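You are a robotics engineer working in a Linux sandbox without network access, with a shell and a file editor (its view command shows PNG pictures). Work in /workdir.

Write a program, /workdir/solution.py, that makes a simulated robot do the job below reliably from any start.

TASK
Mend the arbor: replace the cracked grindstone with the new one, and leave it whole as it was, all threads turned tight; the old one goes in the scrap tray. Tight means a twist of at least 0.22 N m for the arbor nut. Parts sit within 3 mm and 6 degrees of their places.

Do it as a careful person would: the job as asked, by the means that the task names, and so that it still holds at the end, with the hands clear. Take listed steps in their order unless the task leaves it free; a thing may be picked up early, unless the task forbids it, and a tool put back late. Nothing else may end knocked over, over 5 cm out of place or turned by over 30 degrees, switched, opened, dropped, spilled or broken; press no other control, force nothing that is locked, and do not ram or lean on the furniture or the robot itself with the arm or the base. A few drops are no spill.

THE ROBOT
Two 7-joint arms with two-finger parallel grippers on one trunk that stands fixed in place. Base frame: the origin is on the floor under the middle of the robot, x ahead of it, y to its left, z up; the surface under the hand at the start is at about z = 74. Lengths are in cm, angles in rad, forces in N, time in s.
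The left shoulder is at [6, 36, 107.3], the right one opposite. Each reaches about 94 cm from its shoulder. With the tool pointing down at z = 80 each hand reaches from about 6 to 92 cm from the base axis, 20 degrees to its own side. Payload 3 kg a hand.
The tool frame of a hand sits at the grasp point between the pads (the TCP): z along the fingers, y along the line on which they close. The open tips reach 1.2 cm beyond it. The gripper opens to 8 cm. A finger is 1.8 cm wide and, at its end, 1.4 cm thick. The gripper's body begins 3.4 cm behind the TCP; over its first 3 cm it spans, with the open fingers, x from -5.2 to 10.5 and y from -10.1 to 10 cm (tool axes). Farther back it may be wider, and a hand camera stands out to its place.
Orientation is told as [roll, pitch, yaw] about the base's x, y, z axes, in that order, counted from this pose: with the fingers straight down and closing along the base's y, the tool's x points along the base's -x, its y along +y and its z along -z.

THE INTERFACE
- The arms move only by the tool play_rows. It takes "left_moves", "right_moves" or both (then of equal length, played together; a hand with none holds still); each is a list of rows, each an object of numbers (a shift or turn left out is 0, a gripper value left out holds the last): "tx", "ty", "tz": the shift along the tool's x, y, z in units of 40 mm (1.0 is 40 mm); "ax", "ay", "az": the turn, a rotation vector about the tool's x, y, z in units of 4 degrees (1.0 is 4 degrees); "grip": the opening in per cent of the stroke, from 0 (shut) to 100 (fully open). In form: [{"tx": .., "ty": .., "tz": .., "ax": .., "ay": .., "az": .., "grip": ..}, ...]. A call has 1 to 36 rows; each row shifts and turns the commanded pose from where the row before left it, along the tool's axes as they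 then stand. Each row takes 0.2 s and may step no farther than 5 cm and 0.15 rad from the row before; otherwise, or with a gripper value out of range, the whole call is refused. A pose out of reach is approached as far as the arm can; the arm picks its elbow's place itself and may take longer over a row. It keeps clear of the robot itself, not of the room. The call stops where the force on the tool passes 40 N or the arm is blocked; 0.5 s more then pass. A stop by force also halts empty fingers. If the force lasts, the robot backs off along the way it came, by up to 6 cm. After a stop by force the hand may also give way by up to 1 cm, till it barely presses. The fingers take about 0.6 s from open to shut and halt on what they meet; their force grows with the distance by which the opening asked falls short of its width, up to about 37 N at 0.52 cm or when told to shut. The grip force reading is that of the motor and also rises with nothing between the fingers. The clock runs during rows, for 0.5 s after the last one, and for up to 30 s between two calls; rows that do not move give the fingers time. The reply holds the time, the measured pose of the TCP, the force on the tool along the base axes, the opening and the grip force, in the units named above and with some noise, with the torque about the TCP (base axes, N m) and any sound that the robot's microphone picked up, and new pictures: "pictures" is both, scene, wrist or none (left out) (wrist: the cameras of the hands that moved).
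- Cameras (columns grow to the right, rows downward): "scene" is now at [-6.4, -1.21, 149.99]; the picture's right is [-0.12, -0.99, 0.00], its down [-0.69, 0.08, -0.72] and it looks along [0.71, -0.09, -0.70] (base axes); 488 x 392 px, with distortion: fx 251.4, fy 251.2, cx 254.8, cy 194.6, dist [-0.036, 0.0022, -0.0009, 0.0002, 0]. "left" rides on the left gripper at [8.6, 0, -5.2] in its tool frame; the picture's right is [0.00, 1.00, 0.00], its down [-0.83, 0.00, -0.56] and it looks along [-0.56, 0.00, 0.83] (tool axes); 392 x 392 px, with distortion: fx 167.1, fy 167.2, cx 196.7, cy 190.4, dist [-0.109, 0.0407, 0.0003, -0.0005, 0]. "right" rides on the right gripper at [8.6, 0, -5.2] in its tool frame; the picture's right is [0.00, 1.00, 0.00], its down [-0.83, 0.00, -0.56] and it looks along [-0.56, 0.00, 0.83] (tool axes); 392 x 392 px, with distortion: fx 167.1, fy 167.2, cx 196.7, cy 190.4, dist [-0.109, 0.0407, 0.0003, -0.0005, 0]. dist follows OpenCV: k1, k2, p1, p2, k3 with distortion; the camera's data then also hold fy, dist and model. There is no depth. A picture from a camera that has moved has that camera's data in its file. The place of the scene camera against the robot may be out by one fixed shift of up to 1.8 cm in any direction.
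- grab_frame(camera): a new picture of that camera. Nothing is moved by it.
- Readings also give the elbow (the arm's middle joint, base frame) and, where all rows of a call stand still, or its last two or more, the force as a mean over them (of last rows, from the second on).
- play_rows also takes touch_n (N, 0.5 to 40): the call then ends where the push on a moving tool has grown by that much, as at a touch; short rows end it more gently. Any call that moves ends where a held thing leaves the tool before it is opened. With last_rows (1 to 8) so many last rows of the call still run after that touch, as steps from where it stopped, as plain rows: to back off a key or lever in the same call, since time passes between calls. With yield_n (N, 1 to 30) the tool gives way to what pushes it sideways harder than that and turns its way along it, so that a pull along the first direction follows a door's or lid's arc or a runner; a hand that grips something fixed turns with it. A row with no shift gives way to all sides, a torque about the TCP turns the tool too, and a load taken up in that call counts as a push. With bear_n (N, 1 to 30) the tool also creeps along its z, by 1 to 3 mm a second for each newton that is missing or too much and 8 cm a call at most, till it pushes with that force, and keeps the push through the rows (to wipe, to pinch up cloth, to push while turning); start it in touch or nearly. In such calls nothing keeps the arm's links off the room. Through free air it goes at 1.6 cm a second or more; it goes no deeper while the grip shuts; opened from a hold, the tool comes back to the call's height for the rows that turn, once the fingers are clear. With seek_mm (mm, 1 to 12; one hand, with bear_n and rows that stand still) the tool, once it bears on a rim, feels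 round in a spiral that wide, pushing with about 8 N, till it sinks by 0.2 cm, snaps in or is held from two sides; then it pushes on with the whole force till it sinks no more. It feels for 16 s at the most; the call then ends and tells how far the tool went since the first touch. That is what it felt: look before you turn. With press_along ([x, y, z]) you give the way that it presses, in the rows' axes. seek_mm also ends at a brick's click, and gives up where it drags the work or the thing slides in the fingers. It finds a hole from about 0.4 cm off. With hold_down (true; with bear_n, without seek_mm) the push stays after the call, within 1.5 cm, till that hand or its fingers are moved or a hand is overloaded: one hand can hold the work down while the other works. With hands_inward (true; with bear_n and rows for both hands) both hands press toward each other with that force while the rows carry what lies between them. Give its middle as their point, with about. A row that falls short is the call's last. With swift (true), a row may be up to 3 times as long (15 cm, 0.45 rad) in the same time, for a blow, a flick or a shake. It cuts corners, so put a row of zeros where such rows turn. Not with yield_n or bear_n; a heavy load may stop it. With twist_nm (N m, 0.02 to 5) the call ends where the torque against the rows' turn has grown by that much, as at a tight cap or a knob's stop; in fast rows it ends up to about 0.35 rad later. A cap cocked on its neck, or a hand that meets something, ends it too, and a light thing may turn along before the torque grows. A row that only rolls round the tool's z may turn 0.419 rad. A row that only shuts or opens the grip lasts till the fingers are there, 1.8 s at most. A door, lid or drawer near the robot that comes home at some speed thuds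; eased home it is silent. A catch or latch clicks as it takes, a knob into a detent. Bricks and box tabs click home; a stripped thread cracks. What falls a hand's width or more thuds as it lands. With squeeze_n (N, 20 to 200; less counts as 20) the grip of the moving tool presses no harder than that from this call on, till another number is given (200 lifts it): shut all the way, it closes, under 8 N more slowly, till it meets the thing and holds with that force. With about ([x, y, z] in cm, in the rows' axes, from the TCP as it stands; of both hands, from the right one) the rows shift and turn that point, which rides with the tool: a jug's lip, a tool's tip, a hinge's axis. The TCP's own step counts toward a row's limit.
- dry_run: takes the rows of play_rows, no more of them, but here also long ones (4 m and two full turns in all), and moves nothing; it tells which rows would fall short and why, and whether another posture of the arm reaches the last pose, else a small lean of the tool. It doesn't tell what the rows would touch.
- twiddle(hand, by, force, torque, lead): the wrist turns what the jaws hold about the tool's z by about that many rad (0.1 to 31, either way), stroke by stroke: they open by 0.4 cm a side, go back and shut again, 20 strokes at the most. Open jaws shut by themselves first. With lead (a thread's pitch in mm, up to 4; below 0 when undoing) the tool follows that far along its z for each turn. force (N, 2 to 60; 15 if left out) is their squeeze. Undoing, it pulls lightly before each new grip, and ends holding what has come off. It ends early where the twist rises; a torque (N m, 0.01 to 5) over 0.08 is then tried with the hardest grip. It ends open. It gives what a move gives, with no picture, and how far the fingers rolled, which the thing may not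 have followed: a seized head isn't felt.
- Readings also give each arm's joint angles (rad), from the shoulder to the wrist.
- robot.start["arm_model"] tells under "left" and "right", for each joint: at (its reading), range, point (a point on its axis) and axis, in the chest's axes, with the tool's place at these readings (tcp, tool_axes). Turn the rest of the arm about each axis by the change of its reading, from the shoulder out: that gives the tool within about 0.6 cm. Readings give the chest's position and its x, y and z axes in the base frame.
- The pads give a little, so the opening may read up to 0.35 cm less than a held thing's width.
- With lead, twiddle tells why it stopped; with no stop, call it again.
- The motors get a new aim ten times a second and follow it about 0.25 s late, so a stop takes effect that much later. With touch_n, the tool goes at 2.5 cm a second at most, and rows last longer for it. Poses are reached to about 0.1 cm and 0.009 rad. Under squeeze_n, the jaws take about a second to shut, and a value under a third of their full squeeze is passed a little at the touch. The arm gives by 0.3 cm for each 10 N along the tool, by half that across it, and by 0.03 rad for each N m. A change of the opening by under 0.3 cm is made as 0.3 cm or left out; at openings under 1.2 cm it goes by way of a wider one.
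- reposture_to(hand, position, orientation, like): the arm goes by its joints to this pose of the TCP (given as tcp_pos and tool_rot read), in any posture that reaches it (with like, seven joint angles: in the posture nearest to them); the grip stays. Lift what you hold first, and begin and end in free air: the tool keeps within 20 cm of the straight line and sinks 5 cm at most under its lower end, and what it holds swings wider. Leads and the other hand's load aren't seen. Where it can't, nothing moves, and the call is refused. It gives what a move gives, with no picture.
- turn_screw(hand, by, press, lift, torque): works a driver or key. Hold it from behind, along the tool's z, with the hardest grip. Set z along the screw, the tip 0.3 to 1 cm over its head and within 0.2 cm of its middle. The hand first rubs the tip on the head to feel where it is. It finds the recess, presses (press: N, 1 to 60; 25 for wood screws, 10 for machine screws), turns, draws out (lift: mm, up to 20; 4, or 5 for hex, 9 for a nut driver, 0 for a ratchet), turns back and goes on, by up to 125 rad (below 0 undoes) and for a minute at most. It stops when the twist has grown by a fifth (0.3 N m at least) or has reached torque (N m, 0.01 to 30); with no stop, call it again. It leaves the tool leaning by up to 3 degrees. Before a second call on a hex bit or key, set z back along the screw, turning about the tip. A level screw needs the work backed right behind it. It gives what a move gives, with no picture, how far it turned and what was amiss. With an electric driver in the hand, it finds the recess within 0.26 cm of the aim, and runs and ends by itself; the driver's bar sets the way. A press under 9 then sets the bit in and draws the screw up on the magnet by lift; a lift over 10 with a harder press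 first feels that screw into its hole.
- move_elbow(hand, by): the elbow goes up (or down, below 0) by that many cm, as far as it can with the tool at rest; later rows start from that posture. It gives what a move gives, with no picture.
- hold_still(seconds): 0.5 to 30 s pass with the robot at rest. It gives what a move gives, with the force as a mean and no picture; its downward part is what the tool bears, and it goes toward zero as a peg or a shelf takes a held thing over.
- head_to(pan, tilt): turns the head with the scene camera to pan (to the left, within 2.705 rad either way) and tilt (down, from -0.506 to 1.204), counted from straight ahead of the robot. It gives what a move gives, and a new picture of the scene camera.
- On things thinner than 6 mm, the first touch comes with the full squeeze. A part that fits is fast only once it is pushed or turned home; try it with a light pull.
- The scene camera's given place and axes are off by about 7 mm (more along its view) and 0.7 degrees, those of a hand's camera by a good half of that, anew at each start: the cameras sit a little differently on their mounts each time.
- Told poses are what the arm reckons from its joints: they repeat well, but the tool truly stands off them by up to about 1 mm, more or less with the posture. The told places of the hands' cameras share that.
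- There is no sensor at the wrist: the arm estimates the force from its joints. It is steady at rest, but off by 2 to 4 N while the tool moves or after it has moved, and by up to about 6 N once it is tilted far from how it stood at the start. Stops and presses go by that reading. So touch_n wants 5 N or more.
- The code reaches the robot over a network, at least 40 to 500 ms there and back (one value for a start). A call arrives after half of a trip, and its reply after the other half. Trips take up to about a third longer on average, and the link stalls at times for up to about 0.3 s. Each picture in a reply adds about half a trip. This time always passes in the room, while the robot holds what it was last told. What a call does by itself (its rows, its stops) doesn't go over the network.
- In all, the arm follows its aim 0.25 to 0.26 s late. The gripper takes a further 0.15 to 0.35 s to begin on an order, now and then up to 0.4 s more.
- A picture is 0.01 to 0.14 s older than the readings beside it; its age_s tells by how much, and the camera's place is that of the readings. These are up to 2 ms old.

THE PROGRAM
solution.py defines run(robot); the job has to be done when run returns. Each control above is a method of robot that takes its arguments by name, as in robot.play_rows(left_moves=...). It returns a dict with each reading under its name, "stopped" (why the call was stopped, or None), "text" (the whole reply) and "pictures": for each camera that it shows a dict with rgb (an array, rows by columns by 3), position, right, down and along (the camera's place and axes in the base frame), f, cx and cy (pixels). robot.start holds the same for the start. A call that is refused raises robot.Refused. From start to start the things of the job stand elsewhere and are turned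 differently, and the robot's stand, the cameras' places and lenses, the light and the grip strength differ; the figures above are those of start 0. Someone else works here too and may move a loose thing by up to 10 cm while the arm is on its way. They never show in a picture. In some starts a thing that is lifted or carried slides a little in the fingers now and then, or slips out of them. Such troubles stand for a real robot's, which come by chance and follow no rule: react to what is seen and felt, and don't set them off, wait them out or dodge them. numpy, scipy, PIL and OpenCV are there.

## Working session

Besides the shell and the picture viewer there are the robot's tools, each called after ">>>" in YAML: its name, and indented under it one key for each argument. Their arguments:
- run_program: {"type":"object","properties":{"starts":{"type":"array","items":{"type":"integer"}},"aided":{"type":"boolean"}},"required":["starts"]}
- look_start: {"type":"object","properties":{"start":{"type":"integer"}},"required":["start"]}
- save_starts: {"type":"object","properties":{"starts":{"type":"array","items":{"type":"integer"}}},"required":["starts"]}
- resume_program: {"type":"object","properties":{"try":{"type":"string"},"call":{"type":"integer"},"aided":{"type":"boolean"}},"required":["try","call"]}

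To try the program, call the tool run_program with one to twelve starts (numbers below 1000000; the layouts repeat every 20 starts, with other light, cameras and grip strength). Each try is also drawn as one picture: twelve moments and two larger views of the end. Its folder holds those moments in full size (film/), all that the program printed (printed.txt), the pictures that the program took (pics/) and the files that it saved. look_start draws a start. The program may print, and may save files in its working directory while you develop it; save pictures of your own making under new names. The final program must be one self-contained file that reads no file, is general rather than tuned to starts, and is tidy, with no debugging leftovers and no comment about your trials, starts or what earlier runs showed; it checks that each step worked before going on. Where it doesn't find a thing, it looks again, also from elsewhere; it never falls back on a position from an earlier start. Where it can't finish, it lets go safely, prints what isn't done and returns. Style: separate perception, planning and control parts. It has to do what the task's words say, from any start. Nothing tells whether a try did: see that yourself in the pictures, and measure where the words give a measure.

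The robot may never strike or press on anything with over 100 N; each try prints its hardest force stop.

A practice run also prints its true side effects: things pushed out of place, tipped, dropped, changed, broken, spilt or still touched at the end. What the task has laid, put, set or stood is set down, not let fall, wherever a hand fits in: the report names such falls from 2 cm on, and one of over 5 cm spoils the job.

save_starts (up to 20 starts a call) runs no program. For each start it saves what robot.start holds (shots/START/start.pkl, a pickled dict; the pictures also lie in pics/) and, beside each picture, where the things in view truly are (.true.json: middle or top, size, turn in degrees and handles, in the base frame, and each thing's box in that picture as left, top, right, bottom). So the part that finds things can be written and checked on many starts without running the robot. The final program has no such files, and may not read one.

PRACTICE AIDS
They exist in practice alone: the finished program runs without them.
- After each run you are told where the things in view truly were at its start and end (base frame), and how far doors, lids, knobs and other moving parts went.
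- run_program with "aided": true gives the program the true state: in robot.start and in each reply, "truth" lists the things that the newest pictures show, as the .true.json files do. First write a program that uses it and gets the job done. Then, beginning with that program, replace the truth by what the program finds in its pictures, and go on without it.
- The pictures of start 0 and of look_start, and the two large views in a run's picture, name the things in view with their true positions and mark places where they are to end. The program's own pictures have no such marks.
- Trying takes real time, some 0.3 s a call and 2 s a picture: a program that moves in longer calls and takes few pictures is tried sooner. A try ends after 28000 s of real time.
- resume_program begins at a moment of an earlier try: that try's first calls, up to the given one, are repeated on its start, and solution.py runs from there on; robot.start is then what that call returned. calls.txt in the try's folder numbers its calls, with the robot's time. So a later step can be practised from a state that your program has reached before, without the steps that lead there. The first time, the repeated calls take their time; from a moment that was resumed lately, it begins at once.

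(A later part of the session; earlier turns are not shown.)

```bash
cd /workdir && ls && cat build.sh && wc -l src/* dev/* && cat src/a_head.py src/b_percept.py
```

```text
__pycache__
build.sh
dev
pics
runs
shots
solution.py
src
start0
view
#!/bin/bash
cd /workdir; cat src/[a-e]_*.py $1 > solution.py; python3 -m py_compile solution.py && wc -l solution.py
   60 src/a_head.py
  208 src/b_percept.py
  106 src/c_plan.py
  116 src/d_arm.py
  246 src/e_job.py
   15 dev/chroma.py
   14 dev/data.py
   20 dev/e1.py
   13 dev/e10.py
   17 dev/e2.py
   10 dev/e3.py
   18 dev/e4.py
   49 dev/e5.py
   20 dev/e6.py
   17 dev/e7.py
   33 dev/e8.py
   14 dev/e9.py
   20 dev/geo.py
   50 dev/lib0.py
   55 dev/lib1.py
   20 dev/lib2.py
   15 dev/mont.py
   17 dev/p1.py
   34 dev/p2.py
   26 dev/p3.py
   21 dev/p4.py
   57 dev/stub.py
    9 dev/t1.py
 1300 total
"""Replace the cracked grindstone on the arbor with the new one.

The right hand unscrews the nut, parks nut, sleeve and flange on the bench, lays the cracked stone in the
scrap tray, stacks the new stone, flange and sleeve on the shaft and turns the nut tight. The left hand helps
where the tray is out of the right hand's reach. Lengths are in cm, angles in rad, places in the base frame.
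"""
from dataclasses import dataclass

import cv2
import numpy as np
from scipy import ndimage, optimize
from scipy.spatial.transform import Rotation


# ======================================================================================================
# The things of the job
# ======================================================================================================

@dataclass(frozen=True)
class Part:
    """A ring that sits on the arbor's shaft."""
    name: str
    radius: float
    height: float
    seat: float           # z of its underside on the assembled arbor
    grip: float           # height of the TCP over its underside while it is held
    face: tuple           # rings on its face: radius, colour, least and most log brightness over the ground's
    label: float = 0.0    # radius of the paper label on its face
    least_outline: float = 0.45     # edge strength below which a sighting is not believed


BENCH_Z = 74.0
NUT = Part('arbor nut', 1.7, 1.5, BENCH_Z + 11.7, 1.4, ((1.15, 'brass', -0.5, 9), (0.2, 'any', -9, 0.0)))
SLEEVE = Part('spacer sleeve', 1.1, 1.4, BENCH_Z + 10.3, 1.4, ((0.85, 'grey', -1.6, 0.35), (0.2, 'any', -9, -1.0)))
FLANGE = Part('steel flange', 1.9, 0.9, BENCH_Z + 9.4, 1.4, ((1.3, 'grey', -0.3, 9), (0.2, 'any', -9, -0.2)))
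OLD_STONE = Part('cracked grindstone', 2.8, 2.5, BENCH_Z + 6.9, 2.7,
                 ((2.4, 'grey', -1.0, 0.5), (1.3, 'blue', -1.0, 0.3), (0.2, 'any', -9, -0.4)), 1.95, 0.3)
NEW_STONE = Part('new grindstone', 2.8, 2.5, BENCH_Z + 6.9, 2.7,
                 ((2.4, 'grey', 0.4, 9), (1.3, 'blue', 0.1, 9)), 1.95)

BORE_RADIUS = 0.6
SHAFT_TIP_Z = BENCH_Z + 12.6
THREAD_PITCH = 0.15
ARBOR_PROFILE = ((2.5, 2.5), (1.9, 6.9), (0.5, 12.6))    # radius and height of cone, lower flange and shaft
PLATE_REACH, PLATE_HEIGHT = 7.5, 1.1
TRAY_SIZE, TRAY_HEIGHT, TRAY_FLOOR_Z = (13.0, 12.0), 3.0, BENCH_Z + 0.4


def at(xy, z):
    return np.array([xy[0], xy[1], z], float)


def distance(a, b):
    """Distance between two places as seen from above."""
    return float(np.hypot(a[0] - b[0], a[1] - b[1]))


def tool_axes(yaw, lean=0.0, roll=0.0):
    """Tool axes as columns; with all angles zero the fingers point down and close along y."""
    return Rotation.from_euler('xyz', [roll, -lean, yaw]).as_matrix() @ np.diag([-1.0, 1.0, -1.0])


# ======================================================================================================
# Perception
# ======================================================================================================

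class View:
    """A picture with its camera's place, and its colours judged against the green of the bench."""

    def __init__(self, picture, mount=None):
        self.picture = picture
        self.remount(np.zeros(6) if mount is None else mount)
        rgb = picture['rgb'].astype(np.float32)
        self.tones = np.log(cv2.GaussianBlur(rgb, (0, 0), 0.6) + 12)
        log = np.log(cv2.GaussianBlur(rgb, (0, 0), 0.8) + 4)
        green = log[..., 1] - (log[..., 0] + log[..., 2]) / 2
        warm = (log[..., 0] - log[..., 2]) / 2
        likely_bench = (green > 0.07) & (np.abs(warm) < 0.2)
        if likely_bench.mean() > 0.02:
            green += 0.13 - np.median(green[likely_bench])
            warm -= np.median(warm[likely_bench])
        self.light = log.max(axis=2)
        masks = {'bench': (green > 0.065) & (np.abs(warm) < 0.15),
                 'grey': (np.abs(green) < 0.075) & (np.abs(warm) < 0.2),
                 'brass': (warm > 0.3) & (green > 0.08),
                 'blue': warm < -0.11,
                 'red': (warm > 0.2) & (green < -0.2)}
        masks.update(ground=masks['bench'] | masks['red'], any=np.ones(green.shape))
        self.colours = {name: mask.astype(np.float32) for name, mask in masks.items()}

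    def remount(self, mount):
        """Correct the camera's told place by a shift and a turn in its own axes."""
        axes = np.array([self.picture[key] for key in ('right', 'down', 'along')], float).T
        self.position = np.array(self.picture['position'], float) + axes @ mount[:3]
        self.axes = axes @ Rotation.from_rotvec(mount[3:]).as_matrix()

    def project(self, points):
        """Pixel columns and rows of points; those that the camera cannot see land far outside."""
        local = (np.asarray(points, float) - self.position) @ self.axes
        depth = np.maximum(local[..., 2], 1e-3)
        x, y = local[..., 0] / depth, local[..., 1] / depth
        k1, k2, p1, p2, k3 = self.picture['dist']
        r2 = np.minimum(x * x + y * y, 4.0)
        gain = 1 + r2 * (k1 + r2 * (k2 + r2 * k3))
        column = self.picture['f'] * (x * gain + 2 * p1 * x * y + p2 * (r2 + 2 * x * x)) + self.picture['cx']
        row = self.picture['fy'] * (y * gain + p1 * (r2 + 2 * y * y) + 2 * p2 * x * y) + self.picture['cy']
        return np.where((r2 < 4.0)[..., None], np.stack([column, row], axis=-1), -1e4)

    def read(self, image, pixels):
        return ndimage.map_coordinates(image, [pixels[..., 1], pixels[..., 0]], order=1)

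    def shows(self, colour, points):
        """1 where the points have that colour in the picture, else 0."""
        return self.read(self.colours[colour], self.project(points))

    def circle(self, centres, radius, count=24, far_rise=0.0):
        """Level circles round the centres, begun towards the camera; their far halves may be raised."""
        centres = np.asarray(centres, float)[..., None, :]
        angles = (np.arange(count) + 0.5) * 2 * np.pi / count
        towards = self.position - centres
        bearing = np.arctan2(towards[..., 1], towards[..., 0]) + angles
        rise = np.broadcast_to(far_rise * (np.cos(angles) < 0), bearing.shape)
        return centres + np.stack([radius * np.cos(bearing), radius * np.sin(bearing), rise], axis=-1)

    def edges(self, centres, radius, count=40):
        """How strong an edge the picture shows at each point of level circles, from 0 to 1."""
        pixels = self.project(self.circle(centres, radius, count))
        along = np.roll(pixels, 1, axis=-2) - np.roll(pixels, -1, axis=-2)
        along /= np.linalg.norm(along, axis=-1, keepdims=True) + 1e-9
        across = along[..., ::-1] * (1, -1)
        step = np.maximum(self._step(pixels, across) - self._step(pixels, along), 0)
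        return step / (step + 0.3)

    def _step(self, pixels, way):
        return np.linalg.norm([self.read(tone, pixels + way) - self.read(tone, pixels - way)
                               for tone in np.moveaxis(self.tones, -1, 0)], axis=0)


def grid(middle, half_widths, spacing):
    """Points round the middle, as far as the three half widths."""
    ticks = [np.arange(-round(half / spacing), round(half / spacing) + 1) * spacing for half in half_widths]
    return np.asarray(middle, float) + np.stack(np.meshgrid(*ticks, indexing='ij'), axis=-1)


def outline_match(view, part, places):
    """How well the rims of the part, lying flat at each of the places, fall on edges of the picture."""
    bevel = 0.035
    top = places + (0, 0, part.height - bevel)
    foot = view.edges(places + (0, 0, bevel), part.radius - bevel)
    rims = [view.edges(top, part.radius - bevel), foot[..., :9], foot[..., -9:], view.edges(top, BORE_RADIUS, 20)]
    if part.label:
        rims.append(view.edges(top + (0, 0, bevel), part.label))
    return np.concatenate(rims, axis=-1).mean(axis=-1)


def colour_match(view, part, places):
    """How well the face of the part has its colours at each of the places, with bare ground round it."""
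    surround = view.project(view.circle(places, part.radius + 0.6, 12, far_rise=part.height))
    ground_light = np.median(view.read(view.light, surround), axis=-1, keepdims=True)
    match = np.minimum(view.read(view.colours['ground'], surround).mean(axis=-1) / 0.7, 1.0)
    for radius, colour, darkest, lightest in part.face:
        ring = view.project(view.circle(places + (0, 0, part.height), radius, 10))
        light = view.read(view.light, ring) - ground_light
        match = match * (view.read(view.colours[colour], ring) * (darkest < light) * (light < lightest)).mean(axis=-1)
    sight = view.position - places
    return match * (sight[..., 2] > 0.5 * np.linalg.norm(sight, axis=-1))


def fit_outline(view, part, guess, half_widths):
    """The place near the guess where the part's outline fits best, and how well."""
    place, spacing, half_widths = guess, 0.08, np.array(half_widths, float)
    for _ in range(3):
        places = grid(place, half_widths, spacing).reshape(-1, 3)
        match = outline_match(view, part, places)
        place = places[np.argmax(match)]
        half_widths, spacing = np.minimum(half_widths, spacing), spacing / 3
    return place, float(match.max())


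def peaks(scores, places, least, count):
    """The places of the highest local peaks of a map of scores."""
    smooth = ndimage.uniform_filter(scores, 3) + scores
    tops = (smooth == ndimage.maximum_filter(smooth, 9)) & (scores >= least)
    return places[tops][np.argsort(-smooth[tops])[:count]]


def find_part(views, part, near, radius):
    """The middle of the underside of the part, if a view shows it lying flat round that place, else None."""
    places = grid(near, (radius, radius, 0), 0.25)[:, :, 0]
    best, best_score = None, 0.0
    for view in views:
        for guess in peaks(colour_match(view, part, places), places, 0.3, 6):
            place, outline = fit_outline(view, part, guess, (0.55, 0.55, 0))
            colour = colour_match(view, part, place)
            if outline > part.least_outline and colour > 0.4 and outline * colour > best_score:
                best, best_score = place, outline * colour
    return best


def find_arbor(views):
    """Where a brass nut stands over a blue plate with bare bench round it, or None."""
    places = grid((60, 0, BENCH_Z), (45, 60, 0), 0.5)[:, :, 0]
    best, best_score = None, 0.25
    for view in views:
        nut = view.shows('brass', view.circle(places + (0, 0, NUT.seat + 1.0 - BENCH_Z), 1.1, 8)).mean(axis=-1)
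        plate = view.shows('blue', view.circle(places + (0, 0, 1.0), 3.0, 16)).mean(axis=-1)
        bench = view.shows('bench', view.circle(places, PLATE_REACH + 0.5, 16)).mean(axis=-1)
        scores = ndimage.uniform_filter(nut * plate * bench, 3)
        if scores.max() > best_score:
            best, best_score = places.reshape(-1, 3)[np.argmax(scores), :2], scores.max()
    return best


@dataclass
class Tray:
    centre: np.ndarray
    size: np.ndarray
    yaw: float

    def rim_distance(self, x, y):
        """Distance of places from the tray's outer wall, below zero inside."""
        dx, dy, cos, sin = x - self.centre[0], y - self.centre[1], np.cos(self.yaw), np.sin(self.yaw)
        return np.maximum(np.abs(dx * cos + dy * sin) - self.size[0] / 2,
                          np.abs(dy * cos - dx * sin) - self.size[1] / 2)


def find_tray(views, near, radius):
    """The red tray, from the view that shows its footprint most nearly whole, or None."""
    places = grid(at(near, BENCH_Z + 0.1), (radius, radius, 0), 0.2)[:, :, 0]
    best, least_error = None, 1.0
    for view in views:
        outlines, _ = cv2.findContours(view.colours['red'].astype(np.uint8), cv2.RETR_EXTERNAL, cv2.CHAIN_APPROX_NONE)
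        for outline in outlines:
            if cv2.contourArea(outline) < 300:
                continue
            hull = cv2.fillConvexPoly(np.zeros_like(view.light), cv2.convexHull(outline), 1.0)
            inside = np.all([view.read(hull, view.project(places + (0, 0, z))) > 0.5
                             for z in (0, TRAY_HEIGHT - 0.2)], axis=0)
            if inside.any():
                centre, size, angle = cv2.minAreaRect(places[inside][:, :2].astype(np.float32))
                error = np.abs(np.sort(size) - np.sort(TRAY_SIZE)).max()
                if error < least_error:
                    best, least_error = Tray(np.array(centre), np.array(size), np.radians(angle)), error
    return best


def calibrate(views, part, guess):
    """How a hand's camera really sits and where the part is, from views at several yaws; None if they disagree."""
    mount, place = np.zeros(6), np.array(guess, float)
    middle = np.array([0, 0, part.height / 2])

    def misfit(unknowns, pixels):
        errors = []
        for view, pixel in zip(views, pixels):
            view.remount(unknowns[:6])
            errors.extend(view.project(at(unknowns[6:], place[2]) + middle) - pixel)
        return np.concatenate([errors, unknowns[:3] / 0.8, unknowns[3:6] / 0.016])

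    for half_width in (1.6, 0.5, 0.2):
        sightings = [fit_outline(view, part, place, (half_width, half_width, 0)) for view in views]
        pixels = [view.project(seen + middle) for view, (seen, _) in zip(views, sightings)]
        fit = optimize.least_squares(misfit, [*mount, *place[:2]], args=(pixels,), loss='soft_l1', f_scale=0.5,
                                     x_scale='jac')
        mount, place = fit.x[:6], at(fit.x[6:], place[2])
        errors = np.abs(misfit(fit.x, pixels)[:-6])
    if np.median([match for _, match in sightings]) < part.least_outline or errors.mean() > 0.8:
        return None
    return mount, place
```

```bash
cd /workdir && cat src/c_plan.py src/d_arm.py src/e_job.py dev/t1.py dev/stub.py
```

```text
# ======================================================================================================
# Planning
# ======================================================================================================

SHOULDER = {'left': (6.0, 36.0), 'right': (6.0, -36.0)}
REACH = 77.0                    # from the shoulder, seen from above, with the fingers pointing down
YAWS = np.arange(-1.4, 1.41, 0.1)

# Boxes of the hand in tool axes: middle x and y, half length and width, height of the underside over the TCP.
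HAND_BOXES = ((0.0, 0.0, 2.3, 10.3, 3.4),      # body
              (-3.9, 0.0, 1.3, 1.9, 4.5),      # back of the body
              (9.3, 0.0, 2.0, 2.0, 4.8),       # camera
              (5.2, 0.0, 2.8, 1.5, 7.0),       # camera bracket
              (0.0, 0.0, 4.4, 4.4, 11.0))      # wrist


def within_reach(side, xy, margin=0.0):
    return np.hypot(xy[0] - SHOULDER[side][0], xy[1] - SHOULDER[side][1]) <= REACH - margin


def into_reach(side, xy, margin):
    """The place nearest to xy that the arm reaches with this margin."""
    arm = np.asarray(xy[:2], float) - SHOULDER[side]
    return SHOULDER[side] + arm * min(1.0, (REACH - margin) / np.linalg.norm(arm))


def opening_for(part):
    return min(8.0, 2 * part.radius + 1.8)


class BenchMap:
    """Heights of what stands on the bench round the arbor, for choosing free spots and hand yaws."""
    CELL = 0.5

    def __init__(self, axis, views, tray, loose):
        self.axis = axis
        self.x, self.y = np.meshgrid(axis[0] + np.arange(-32, 32, self.CELL),
                                     axis[1] + np.arange(-56, 50, self.CELL), indexing='ij')
        cells = np.stack([self.x, self.y, np.full_like(self.x, BENCH_Z)], axis=-1)
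        bare = np.any([view.shows('bench', cells) > 0.5 for view in views], axis=0)
        bare = ndimage.binary_opening(ndimage.binary_closing(bare), iterations=2)
        for part, place in loose.items():
            bare |= self._distance(place) < part.radius + 1.5
        plate = ~bare & (self._distance(axis) < PLATE_REACH)
        under_tray = tray.rim_distance(self.x, self.y) < 1.0
        self.bare = bare | under_tray
        self.fixed = np.where(plate, PLATE_HEIGHT, self._unknown_heights(self.bare | plate))
        for radius, height in ARBOR_PROFILE:
            self.fixed[self._distance(axis) <= radius] = height

    def _distance(self, xy):
        return np.hypot(self.x - xy[0], self.y - xy[1])

    def _unknown_heights(self, known):
        """What hides the bench is taken to rise steeply from its near edge; beside the bench is wall."""
        last_known = np.maximum.accumulate(np.where(known, self.x, -np.inf), axis=0)
        heights = np.where(known, 0.0, np.minimum(2.0 + 2.0 * (self.x - last_known), 40.0))
        heights[np.isinf(last_known) & known.any(axis=0)] = 0.0
        return heights

    def heights(self, tray, loose, mounted):
        heights = self.fixed.copy()
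        heights[np.abs(tray.rim_distance(self.x, self.y) + 0.25) < 0.5] = TRAY_HEIGHT
        tops = [(place, part.radius, place[2] + part.height) for part, place in loose.items()]
        tops += [(self.axis, part.radius, part.seat + part.height) for part in mounted]
        for place, radius, top in tops:
            inside = self._distance(place) <= radius
            heights[inside] = np.maximum(heights[inside], top - BENCH_Z)
        return heights

    def clearance(self, heights, tcp, yaw, opening):
        """Least gap between the hand and its surroundings on the way straight down to tcp."""
        near = (heights > 0) & (self._distance(tcp) < 16)
        if not near.any():
            return np.inf
        offsets = np.stack([self.x[near] - tcp[0], self.y[near] - tcp[1]], axis=-1)
        x, y = (offsets @ tool_axes(yaw)[:2, :2]).T
        tops = BENCH_Z + heights[near] - tcp[2]
        fingers = [(0.0, side * (opening + width) / 2, 0.9, width / 2, underside)
                   for side in (-1, 1) for width, underside in ((1.4, -1.2), (2.6, 1.2))]
        gaps = []
        for middle_x, middle_y, half_x, half_y, underside in (*HAND_BOXES, *fingers):
            apart = np.stack([np.abs(x - middle_x) - half_x, np.abs(y - middle_y) - half_y, underside - tops])
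            gaps.append(np.min(np.linalg.norm(np.maximum(apart, 0), axis=0) + np.minimum(apart.max(axis=0), 0)))
        return min(gaps)

    def best_yaw(self, heights, tcp, opening):
        """The yaw nearest to straight ahead that leaves the hand ample room, or else the most room."""
        gaps = np.array([self.clearance(heights, tcp, yaw, opening) for yaw in YAWS])
        best = np.argmax(np.minimum(gaps, 2.0) - 0.2 * np.abs(YAWS))
        return float(YAWS[best]), float(gaps[best])

    def free_spot(self, heights, part, sides, near):
        """A bare spot for the part, well away from edges and other things, that these arms reach."""
        room = ndimage.distance_transform_edt(np.pad(self.bare & (heights == 0), 1))[1:-1, 1:-1] * self.CELL
        headroom = ndimage.distance_transform_edt(heights < 4.0) * self.CELL
        inland = ndimage.distance_transform_edt(ndimage.binary_fill_holes(self.bare)) * self.CELL
        score = (np.minimum(room - part.radius, 5.5) + 0.5 * np.minimum(headroom, 13.0)
                 + 0.4 * np.minimum(inland, 12.0) - 0.06 * self._distance(near))
        for side in sides:
            score[~within_reach(side, (self.x, self.y), margin=3.0)] = -np.inf
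        score[room < part.radius + 2.0] = -np.inf
        best = np.unravel_index(np.argmax(score), score.shape)
        return at((self.x[best], self.y[best]), BENCH_Z) if np.isfinite(score[best]) else None


# ======================================================================================================
# Control: one arm
# ======================================================================================================

class Trouble(Exception):
    """The job cannot go on."""


class Slipped(Exception):
    """The part has left the fingers."""


class Arm:
    """Moves a hand to absolute poses by keeping track of the pose that was last commanded."""
    SQUEEZE = 60.0

    def __init__(self, robot, side):
        self.robot, self.side = robot, side
        self.reading = robot.start
        self.holding = None
        self.mount = None
        self._aim_at_measured()

    def _read(self, key):
        return np.array(self.reading[f'{self.side}_{key}'], float)

    @property
    def position(self):
        return self._read('tcp_pos')

    @property
    def axes(self):
        roll, pitch, yaw = self._read('tool_rot')
        return tool_axes(yaw, -pitch, roll)

    @property
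    def gap(self):
        return float(self._read('finger_gap'))

    def _aim_at_measured(self):
        _, pitch, self.yaw = self._read('tool_rot')
        self.aim, self.aim_axes, self.lean = self.position, self.axes, -pitch

    def _play(self, rows, **options):
        """Play rows and tell whether they were stopped."""
        self.reading = self.robot.play_rows(**{f'{self.side}_moves': rows}, **options)
        stopped = self.reading['stopped']
        if stopped or 'bear_n' in options:
            self._aim_at_measured()
        if self.holding and (self.gap < self.holding.radius or 'left the tool' in (stopped or '')):
            self.holding = None
            raise Slipped
        return bool(stopped)

    def move(self, position=None, yaw=None, lean=None, step=3.0, turn=0.12, **options):
        """Go straight to a pose; what is left out stays. Tells whether the move was stopped."""
        start = np.array([*self.aim, self.yaw, self.lean])
        end = np.array([*(self.aim if position is None else position),
                        self.yaw if yaw is None else yaw, self.lean if lean is None else lean])
        count = int(np.ceil(max(np.linalg.norm((end - start)[:3]) / step,
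                                np.linalg.norm((end - start)[3:]) / turn, 1)))
        path = np.linspace(start, end, count + 1)[1:]
        for stretch in np.array_split(path, -(-count // 36)):
            rows = []
            for pose in stretch:
                axes = tool_axes(*pose[3:])
                shift = self.aim_axes.T @ (pose[:3] - self.aim) / 4
                swing = Rotation.from_matrix(self.aim_axes.T @ axes).as_rotvec(degrees=True) / 4
                rows.append(dict(zip(('tx', 'ty', 'tz', 'ax', 'ay', 'az'), map(float, (*shift, *swing)))))
                self.aim, self.aim_axes, (self.yaw, self.lean) = pose[:3], axes, pose[3:]
            if self._play(rows, **options):
                return True
        return False

    def go(self, position=None, yaw=None, lean=None, **options):
        """Move through free air, and make sure that the hand gets there."""
        goal = np.array(self.aim if position is None else position, float)
        for _ in range(2):
            if self.move(goal, yaw, lean, **options):
                raise Trouble(f'the {self.side} arm met something on its way')
            if np.linalg.norm(self.position - goal) < 0.15:
                return
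            yaw, lean = self.yaw, self.lean
            self._aim_at_measured()
        if np.linalg.norm(self.position - goal) > 1.0:
            raise Trouble(f'the {self.side} arm does not reach {goal.round(1)}')

    def rise(self, z, step=2.0):
        if z > self.aim[2] + 0.05:
            self.go(at(self.aim, z), step=step)

    def lower(self, z, step=0.15, touch=6.0):
        """Go straight down to z or to the first touch. Tells whether it touched."""
        return self.move(at(self.aim, z), step=step, touch_n=touch)

    def wait(self, seconds):
        self._play([{}] * int(np.ceil(seconds / 0.2)))

    def seek(self):
        """Feel round for the shaft with the held part, and push it down over it."""
        self._play([{}] * 3, bear_n=8.0, seek_mm=6.0)

    def open(self, width):
        self.holding = None
        self._play([{'grip': width / 8 * 100}])

    def close_on(self, part):
        """Shut the fingers and tell whether they hold something as wide as the part."""
        self._play([{'grip': 0}], squeeze_n=self.SQUEEZE)
        self.holding = part if -0.4 < self.gap - 2 * part.radius < 0.15 else None
        return self.holding is not None

    def look(self):
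        return View(self.robot.grab_frame(camera=self.side)['pictures'][self.side])


# ======================================================================================================
# Control: the job
# ======================================================================================================

REST = {'left': (42.0, 38.0, BENCH_Z + 36), 'right': (42.0, -32.0, BENCH_Z + 36)}
SURVEY_Z = BENCH_Z + 31         # the hand is above everything on the bench
TRAVEL_Z = SHAFT_TIP_Z + 4.0    # a held part clears the arbor
LOOK_HEIGHT = 5.0               # over the gripping pose, for the last look at a part
STROKE = (-1.0, 1.2)            # yaws between which the nut is turned
STROKE_RISE = THREAD_PITCH * (STROKE[1] - STROKE[0]) / (2 * np.pi)
MOST_STROKES = 30
ATTEMPTS = 8


class Job:
    def __init__(self, robot):
        self.robot = robot
        self.right, self.left = Arm(robot, 'right'), Arm(robot, 'left')
        self.axis = self.tray = self.map = None
        self.mounted = [OLD_STONE, FLANGE, SLEEVE, NUT]
        self.loose = {}             # part -> middle of its underside
        self.nut_z = NUT.seat

    # ---- looking ----

    def look_round(self):
        self.left.go(REST['left'], 0.0, 0.0)
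        arm = self.right
        guess = find_arbor(View(self.robot.start['pictures']['scene']))
        arm.go(at(into_reach('right', guess[:2] - (5, 0), 4), SURVEY_Z), 0.0, 0.0)
        views = [arm.look()]
        for dx, dz, yaw in ((0, 8, 0.0), (0, 4, -1.0), (0, 4, 1.2), (-4, 4.5, 0.0), (3, 8, 0.0), (0, 3, 0.0)):
            arm.go(at(guess[:2] + (dx, 0), NUT.seat + NUT.grip + dz), yaw)
            views.append(arm.look())
        self.axis = guess[:2]
        self.survey()

    def survey(self):
        arm = self.right
        views = []
        arm.rise(SURVEY_Z)
        for offset in ((-2, -18), (-8, 0), (-2, 14)):
            arm.go(at(into_reach('right', self.axis + offset, 4), SURVEY_Z), 0.0, 0.0)
            views.append(arm.look())
        self.tray = find_tray(views)
        for part in {NEW_STONE, *self.loose} - {*self.mounted}:
            self.loose[part] = find_part(views, part)
        self.map = BenchMap(self.axis, views, self.tray, self.loose)
        arm.go(at(self.axis, SURVEY_Z - 6))

    def heights(self, without):
        loose = {part: place for part, place in self.loose.items() if part != without}
        return self.map.heights(self.tray, loose, self.mounted)

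    # ---- moving parts ----

    def travel(self, arm, xy, yaw):
        arm.rise(TRAVEL_Z)
        arm.go(at(xy, TRAVEL_Z), yaw, 0.0, step=2.0)

    def lift_off(self, part):
        arm = self.right
        if part == NUT:
            self.unscrew()
        else:
            self.travel(arm, self.axis, 0.0)
            arm.open(opening_for(part))
            arm.look()
            arm.lower(part.seat + part.grip, step=0.5, touch=10)
            if not arm.close_on(part):
                raise Trouble('no grip %s %s' % (part.name, arm.gap))
        self.mounted.remove(part)
        arm.rise(TRAVEL_Z, step=0.7)
        arm.look()

    def pick_up(self, arm, part):
        for _ in range(4):
            place = self.loose[part]
            tcp = place + (0, 0, part.grip)
            yaw, gap = self.map.best_yaw(self.heights(part), tcp, opening_for(part))
            print('  pick', part.name, place.round(1), 'yaw %.1f gap %.1f' % (yaw, gap))
            self.travel(arm, place, yaw)
            arm.open(opening_for(part))
            seen = find_part([arm.look()], part)
            if seen is not None and distance(seen, place) < 1:
                arm.go(tcp + (0, 0, LOOK_HEIGHT), touch_n=10)
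                seen = find_part([arm.look()], part)
            if seen is None:
                self.survey()
                continue
            self.loose[part] = seen
            if distance(seen, place) > 1:
                print('  MOVED', part.name, place, seen)
                continue
            arm.go(at(seen, arm.aim[2] - 2))
            if arm.lower(seen[2] + part.grip, step=0.4, touch=8):
                print('  touched', arm.position)
            if arm.close_on(part):
                del self.loose[part]
                arm.look()
                arm.rise(TRAVEL_Z)
                return
            print('  MISSED', arm.gap)
            arm.open(opening_for(part))
        raise Trouble('cannot pick')

    def set_down(self, arm, part, place):
        yaw, gap = self.map.best_yaw(self.heights(part), place + (0, 0, part.grip), 2 * part.radius + 1)
        print('  put', part.name, place.round(1), 'yaw %.1f gap %.1f' % (yaw, gap))
        self.travel(arm, place, yaw)
        arm.look()
        arm.go(place + (0, 0, part.grip + 1.2), step=1.5)
        touched = arm.lower(place[2] + part.grip - 0.8)
        print('  down', touched, arm.position[2] - place[2] - part.grip)
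        arm.open(2 * part.radius + 1)
        self.loose[part] = place
        arm.rise(place[2] + part.grip + LOOK_HEIGHT)
        arm.look()

    def put_on(self, part):
        arm = self.right
        self.travel(arm, self.axis, 0.0)
        arm.look()
        arm.go(at(self.axis, SHAFT_TIP_Z + part.grip + 0.5), step=1.0)
        print('  aim error', (arm.position[:2] - self.axis).round(2))
        rest_z = SHAFT_TIP_Z - 0.15 if part == NUT else part.seat
        arm.lower(rest_z + part.grip - 0.6, touch=8)
        if arm.position[2] - part.grip > rest_z + 0.4:
            print('  SEEK', arm.position)
            arm.look()
            arm.go(at(arm.aim, arm.aim[2] + 0.4))
            arm.seek()
        print('  on', part.name, round(arm.position[2] - part.grip - rest_z, 2))
        if arm.position[2] - part.grip > rest_z + 0.4:
            raise Trouble('not seated')
        arm.look()
        self.mounted.append(part)
        if part == NUT:
            self.nut_z = arm.position[2] - part.grip
        arm.open(opening_for(part))
        arm.rise(TRAVEL_Z + 2)
        arm.look()

    def handle(self, arm, part, deliver):
        for _ in range(ATTEMPTS):
            try:
                if part in self.mounted:
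                    self.lift_off(part)
                else:
                    self.pick_up(arm, part)
                deliver()
                return
            except Slipped:
                self.recover(arm, part)
        raise Trouble(f'the {part.name} keeps slipping out of the fingers')

    # ---- the nut ----

    def grip_nut(self, yaw):
        arm = self.right
        arm.open(2 * NUT.radius + 1.1)
        arm.move(at(self.axis, self.nut_z + NUT.grip), step=0.5, touch_n=10)
        arm.move(yaw=yaw, turn=0.3)
        if not arm.close_on(NUT):
            raise Trouble('the fingers do not find the nut')

    def unscrew(self):
        arm = self.right
        self.travel(arm, self.axis, STROKE[0])
        for stroke in range(MOST_STROKES):
            self.grip_nut(STROKE[0])
            first = arm.position, arm.axes[:, 1]
            arm.move(yaw=STROKE[1])
            if stroke < 2 and self.nut_z < NUT.seat + 0.2:
                normals = np.array([first[1], arm.axes[:, 1]])[:, :2]
                self.axis = np.linalg.solve(normals, np.sum(normals * [first[0][:2], arm.position[:2]], axis=1))
                print('  axis', self.axis.round(2))
            self.nut_z = min(self.nut_z + STROKE_RISE, SHAFT_TIP_Z)
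            if self.nut_z > SHAFT_TIP_Z - 0.3:
                z = arm.position[2]
                arm.move(arm.aim + (0, 0, 0.5), step=0.1)
                print('  pull', stroke, round(arm.position[2] - z, 2))
                if arm.position[2] - z > 0.3:
                    return
                arm.move(arm.aim - (0, 0, 0.5), step=0.25)
        raise Trouble('the nut does not come off')

    def start_thread(self):
        pass

    def tighten(self):
        arm = self.right
        self.travel(arm, self.axis, STROKE[1])
        for stroke in range(MOST_STROKES):
            self.grip_nut(STROKE[1])
            stopped = arm.move(yaw=STROKE[0], twist_nm=0.3)
            print('  cw', stroke, stopped, arm.position[2], arm._read('moment')[2], arm.yaw) if stopped or stroke < 2 else 0
            if stopped:
                break
            self.nut_z = max(self.nut_z - STROKE_RISE, NUT.seat)
        self.grip_nut(0.5)
        stopped = arm.move(yaw=-0.5, turn=0.04, twist_nm=0.45)
        print('  last', stopped, arm.yaw, arm._read('moment')[2], arm._read('grasp_force'))
        arm.open(opening_for(NUT))
        self.travel(arm, self.axis, 0.0)
        arm.look()

    # ---- the steps ----

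    def park(self, arm, part, sides=('right',), near=None):
        spot = self.map.free_spot(self.heights(part), part, sides, self.axis if near is None else near)
        self.set_down(arm, part, spot)

    def scrap(self):
        arm = self.right
        if not within_reach('right', self.tray.centre):
            self.handle(arm, OLD_STONE, lambda: self.park(arm, OLD_STONE, ('left', 'right'), self.tray.centre))
            arm.rise(SURVEY_Z)
            arm.go(REST['right'], 0.0)
            arm = self.left
            place = self.loose[OLD_STONE]
            arm.go(at(place, SURVEY_Z), 0.0)
            for dz, yaw in ((0, 0.0), (-12, 0.0), (-14, -1.0), (-14, 1.0)):
                arm.go(at(place, SURVEY_Z + dz), yaw)
                arm.look()
        self.handle(arm, OLD_STONE, lambda: self.set_down(arm, OLD_STONE, at(self.tray.centre, TRAY_FLOOR_Z)))
        if arm is self.left:
            arm.rise(SURVEY_Z)
            arm.go(REST['left'], 0.0)
            self.right.go(at(self.axis, SURVEY_Z))

    def run(self):
        self.look_round()
        for part in (NUT, SLEEVE, FLANGE):
            self.handle(self.right, part, lambda: self.park(self.right, part))
        self.scrap()
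        for part in (NEW_STONE, FLANGE, SLEEVE, NUT):
            self.handle(self.right, part, lambda: self.put_on(part))
        self.tighten()
        self.right.rise(SURVEY_Z)


def run(robot):
    Job(robot).run()

def run(robot):
    A=Arm(robot,'right'); ax=np.array([71.54,-21.0])
    def s(tag):
        t=[t for t in robot.grab_frame(camera='right')['truth'] if t['name']=='arbor nut'][0]
        print(tag,(A.position-at(ax,88)).round(2),A.reading['right_force'],t['centre'],t['tilt'],[x[:150] for x in A.reading['text'].split('\n') if not x.startswith(('t:','left','right_','chest','head','right joints','stop'))])
    for d in ((0,0),(0.15,0),(0.25,0),(-0.35,0),(0.5,0)):
        A.move(at(A.aim,89.5),step=0.3); A.go(at(ax+d,89.0)); A.lower(87.2,touch=8); s('down %s'%(d,))
        A.move(A.aim+(0,0,0.4),step=0.2); A.seek(); s('  seek')


# ---- dev stub ----
import pickle, sys
LOG=[]; STATE={'truth':{}}
@dataclass
class Tray:
    centre: np.ndarray
    yaw: float
def _things(view,name):
    return [t for t in view.truth if t['name']==name and not (name=='steel flange' and abs(t['centre'][2]-80.45)<0.12 and t['tilt']<1)]
_look=Arm.look
def look(self):
    r=self.robot.grab_frame(camera=self.side); p=r['pictures'][self.side]; v=View(p); v.truth=r['truth']
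    f=sys._getframe(1)
    q=dict(p); q['rgb']=cv2.imencode('.png',p['rgb'])[1]
    LOG.append(dict(pic=q,truth=r['truth'],tag=f.f_code.co_name,part=getattr(f.f_locals.get('part'),'name',None),side=self.side,tcp=self.position,axes=self.axes,gap=self.gap,holding=self.holding and self.holding.name,t=self.reading['t']))
    if self.holding:
        for t in _things(v,self.holding.name):
            d=self.axes.T@(np.array(t['centre'])-self.position); d[2]-=self.holding.grip-self.holding.height/2
            if np.abs(d).max()>0.2 or t['tilt']>1: print('  INHAND',f.f_code.co_name,self.holding.name,d.round(2),t['tilt'])
    return v
Arm.look=look
def find_arbor(view):
    for t in ROBOT.start['truth']:
        if t['name'] in('arbor nut','cracked grindstone'): return np.array(t['centre'])
def find_tray(views):
    for v in views:
        for t in _things(v,'scrap tray'): return Tray(np.array(t['centre'][:2]),np.radians(t['yaw']))
def find_part(views,part):
    for v in views:
        for t in _things(v,part.name):
            if t['tilt']>10: print('  TILTED',t); raise Trouble('tilted')
            return at(t['centre'],t['foot_top_z'][0])
def recover(self,arm,part):
    p=arm.position; print('  SLIP',part.name,'at',p,'t',arm.reading['t'],arm.reading['text'].split('\n')[-3:])
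    arm.wait(1); arm.open(opening_for(part)); arm.rise(TRAVEL_Z+3); ts=_things(arm.look(),part.name)
    if not ts:
        arm.rise(SURVEY_Z); ts=_things(arm.look(),part.name)
    for off in ((-10,0),(-5,-15),(-5,12)):
        if not ts: arm.go(at(self.axis+off,SURVEY_Z),0.0); ts=_things(arm.look(),part.name)
    if not ts: raise Trouble('lost')
    t=ts[0]; print('  FELL to',t['centre'],'tilt',t['tilt'])
    if distance(t['centre'],self.axis)<0.5:
        if part not in self.mounted: self.mounted.append(part)
        if part==NUT: self.nut_z=t['foot_top_z'][0]
    else: self.loose[part]=at(t['centre'],t['foot_top_z'][0])
Job.recover=recover
def run(robot):
    global ROBOT; ROBOT=robot
    job=Job(robot)
    try: job.run(); print('DONE',job.right.reading['t'])
    except Trouble as e: print('TROUBLE',e,job.right.reading['text'][-300:])
    finally: pickle.dump(dict(log=LOG,axis=job.axis),open('log.pkl','wb'))
import builtins
_F=open('notes.txt','w')
def print(*a): builtins.print(*a,file=_F,flush=True)
```

>>> resume_program:
  try: "018_start15"
  call: 236
  aided: true

```text
start 15: the program ran to its end; ended at 514 s after 36 calls; force stops 1, the hardest at 40 N; side effects: arbor nut is still touched; picture: runs/021_start15/film.png
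truly, at the start (base frame, cm): new grindstone middle [78.0, -26.4, 75.2], turned 161.0 degrees; steel flange middle [71.5, -21.0, 83.8], turned -90.0 degrees; spacer sleeve middle [71.5, -21.0, 85.0], turned -90.0 degrees; arbor nut middle [71.5, -21.0, 86.4], turned -90.0 degrees; cracked grindstone middle [71.5, -21.0, 82.1], turned -90.0 degrees; arbor tray top [69.9, 1.9, 74.4], turned -80.0 degrees; polish bar middle [64.0, 18.5, 74.8], turned 3.0 degrees; scrap tray middle [69.9, 1.9, 75.5], turned -80.0 degrees
truly, at the end (base frame, cm): new grindstone middle [71.6, -21.0, 82.2], turned 161.0 degrees; steel flange middle [71.6, -21.0, 83.9], turned -90.0 degrees; spacer sleeve middle [71.6, -21.0, 85.0], turned -90.0 degrees; arbor nut middle [71.5, -21.0, 87.2], turned -82.0 degrees; cracked grindstone middle [70.0, 2.1, 75.6], turned -33.0 degrees; arbor tray top [69.9, 1.9, 74.4], turned -80.0 degrees; leaflet middle [94.9, -29.9, 87.3], turned -90.0 degrees; scrap tray middle [69.9, 1.9, 75.5], turned -80.0 degrees; brown mailer right front ear middle [55.3, 39.9, 74.1], turned to -0.0 degrees (shut 90.0, open 0.0); brown mailer front wall middle [55.2, 52.0, 74.1], turned to -0.0 degrees (shut 90.0, open 0.0); dressing stick middle [79.5, 18.5, 74.8], turned -4.0 degrees; brown mailer right outer wall middle [64.7, 38.5, 74.1], turned to -0.0 degrees (shut 90.0, open 0.0); brown mailer right wall top middle [64.7, 34.5, 74.1], turned to 0.0 degrees (shut 90.0, open 0.0); polish bar middle [64.0, 18.5, 74.8], turned 3.0 degrees; brown mailer right inner wall middle [64.7, 30.6, 74.1], turned to 0.0 degrees (shut 90.0, open 0.0); brown mailer middle [64.7, 52.0, 74.1], turned -90.0 degrees
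truly, parts that move: brown mailer right front ear turns from 90 (shut) to 0 (open) degrees: -0 at the start, -0 to -0 on the way, -0 at the end; brown mailer front wall turns from 90 (shut) to 0 (open) degrees: -0 at the start, -0 to -0 on the way, -0 at the end; brown mailer right outer wall turns from 90 (shut) to 0 (open) degrees: -0 at the start, -0 to -0 on the way, -0 at the end; brown mailer right wall top turns from 90 (shut) to 0 (open) degrees: 0 at the start, 0 to 0 on the way, 0 at the end; brown mailer right inner wall turns from 90 (shut) to 0 (open) degrees: 0 at the start, 0 to 0 on the way, 0 at the end; brown mailer right back ear turns from 90 (shut) to 0 (open) degrees: 0 at the start, 0 to 0 on the way, 0 at the end
down (0, 0) [-0.02  0.02 -0.17] [0.6, 1.9, -1.7] [71.5, -21.0, 87.2] 0 []
  seek [-0.03  0.   -0.15] [2.5, 0.8, -2.6] [71.5, -21.0, 87.2] 0 ['the right tool went since the first touch: [-0.01, 0.0, 0.0]']
down (0.15, 0) [ 0.1   0.01 -0.13] [-0.7, 2.3, -1.6] [71.5, -21.0, 87.2] 0 []
  seek [ 0.06  0.01 -0.11] [1.2, 1.1, -1.7] [71.5, -21.0, 87.2] 0 ['the right tool went since the first touch: [-0.01, 0.0, 0.0]']
down (0.25, 0) [-0.01  0.03 -0.09] [-1.3, 0.1, -3.0] [71.5, -21.0, 87.2] 0 []
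  seek [ 0.08  0.02 -0.05] [-1.1, 1.8, -0.9] [71.5, -21.0, 87.2] 0 ['the right tool went since the first touch: [-0.01, 0.0, 0.0]']
down (-0.35, 0) [-0.23  0.    0.02] [-1.4, 1.4, -0.9] [71.2, -21.0, 87.3] 0 []
  seek [-0.07  0.03 -0.06] [-1.3, 0.8, -2.9] [71.5, -21.0, 87.2] 0 ['the right tool went since the first touch: [0.16, 0.01, -0.08]']
down (0.5, 0) [0.6  0.02 0.86] [-0.2, 2.2, -4.7] [71.5, -21.0, 87.2] 0 []
  seek [0.72 0.04 0.76] [-13.2, 6.2, 7.5] [71.5, -21.0, 87.2] 0 ['the right tool went since the first touch: [0.1, 0.03, -0.09]']
```

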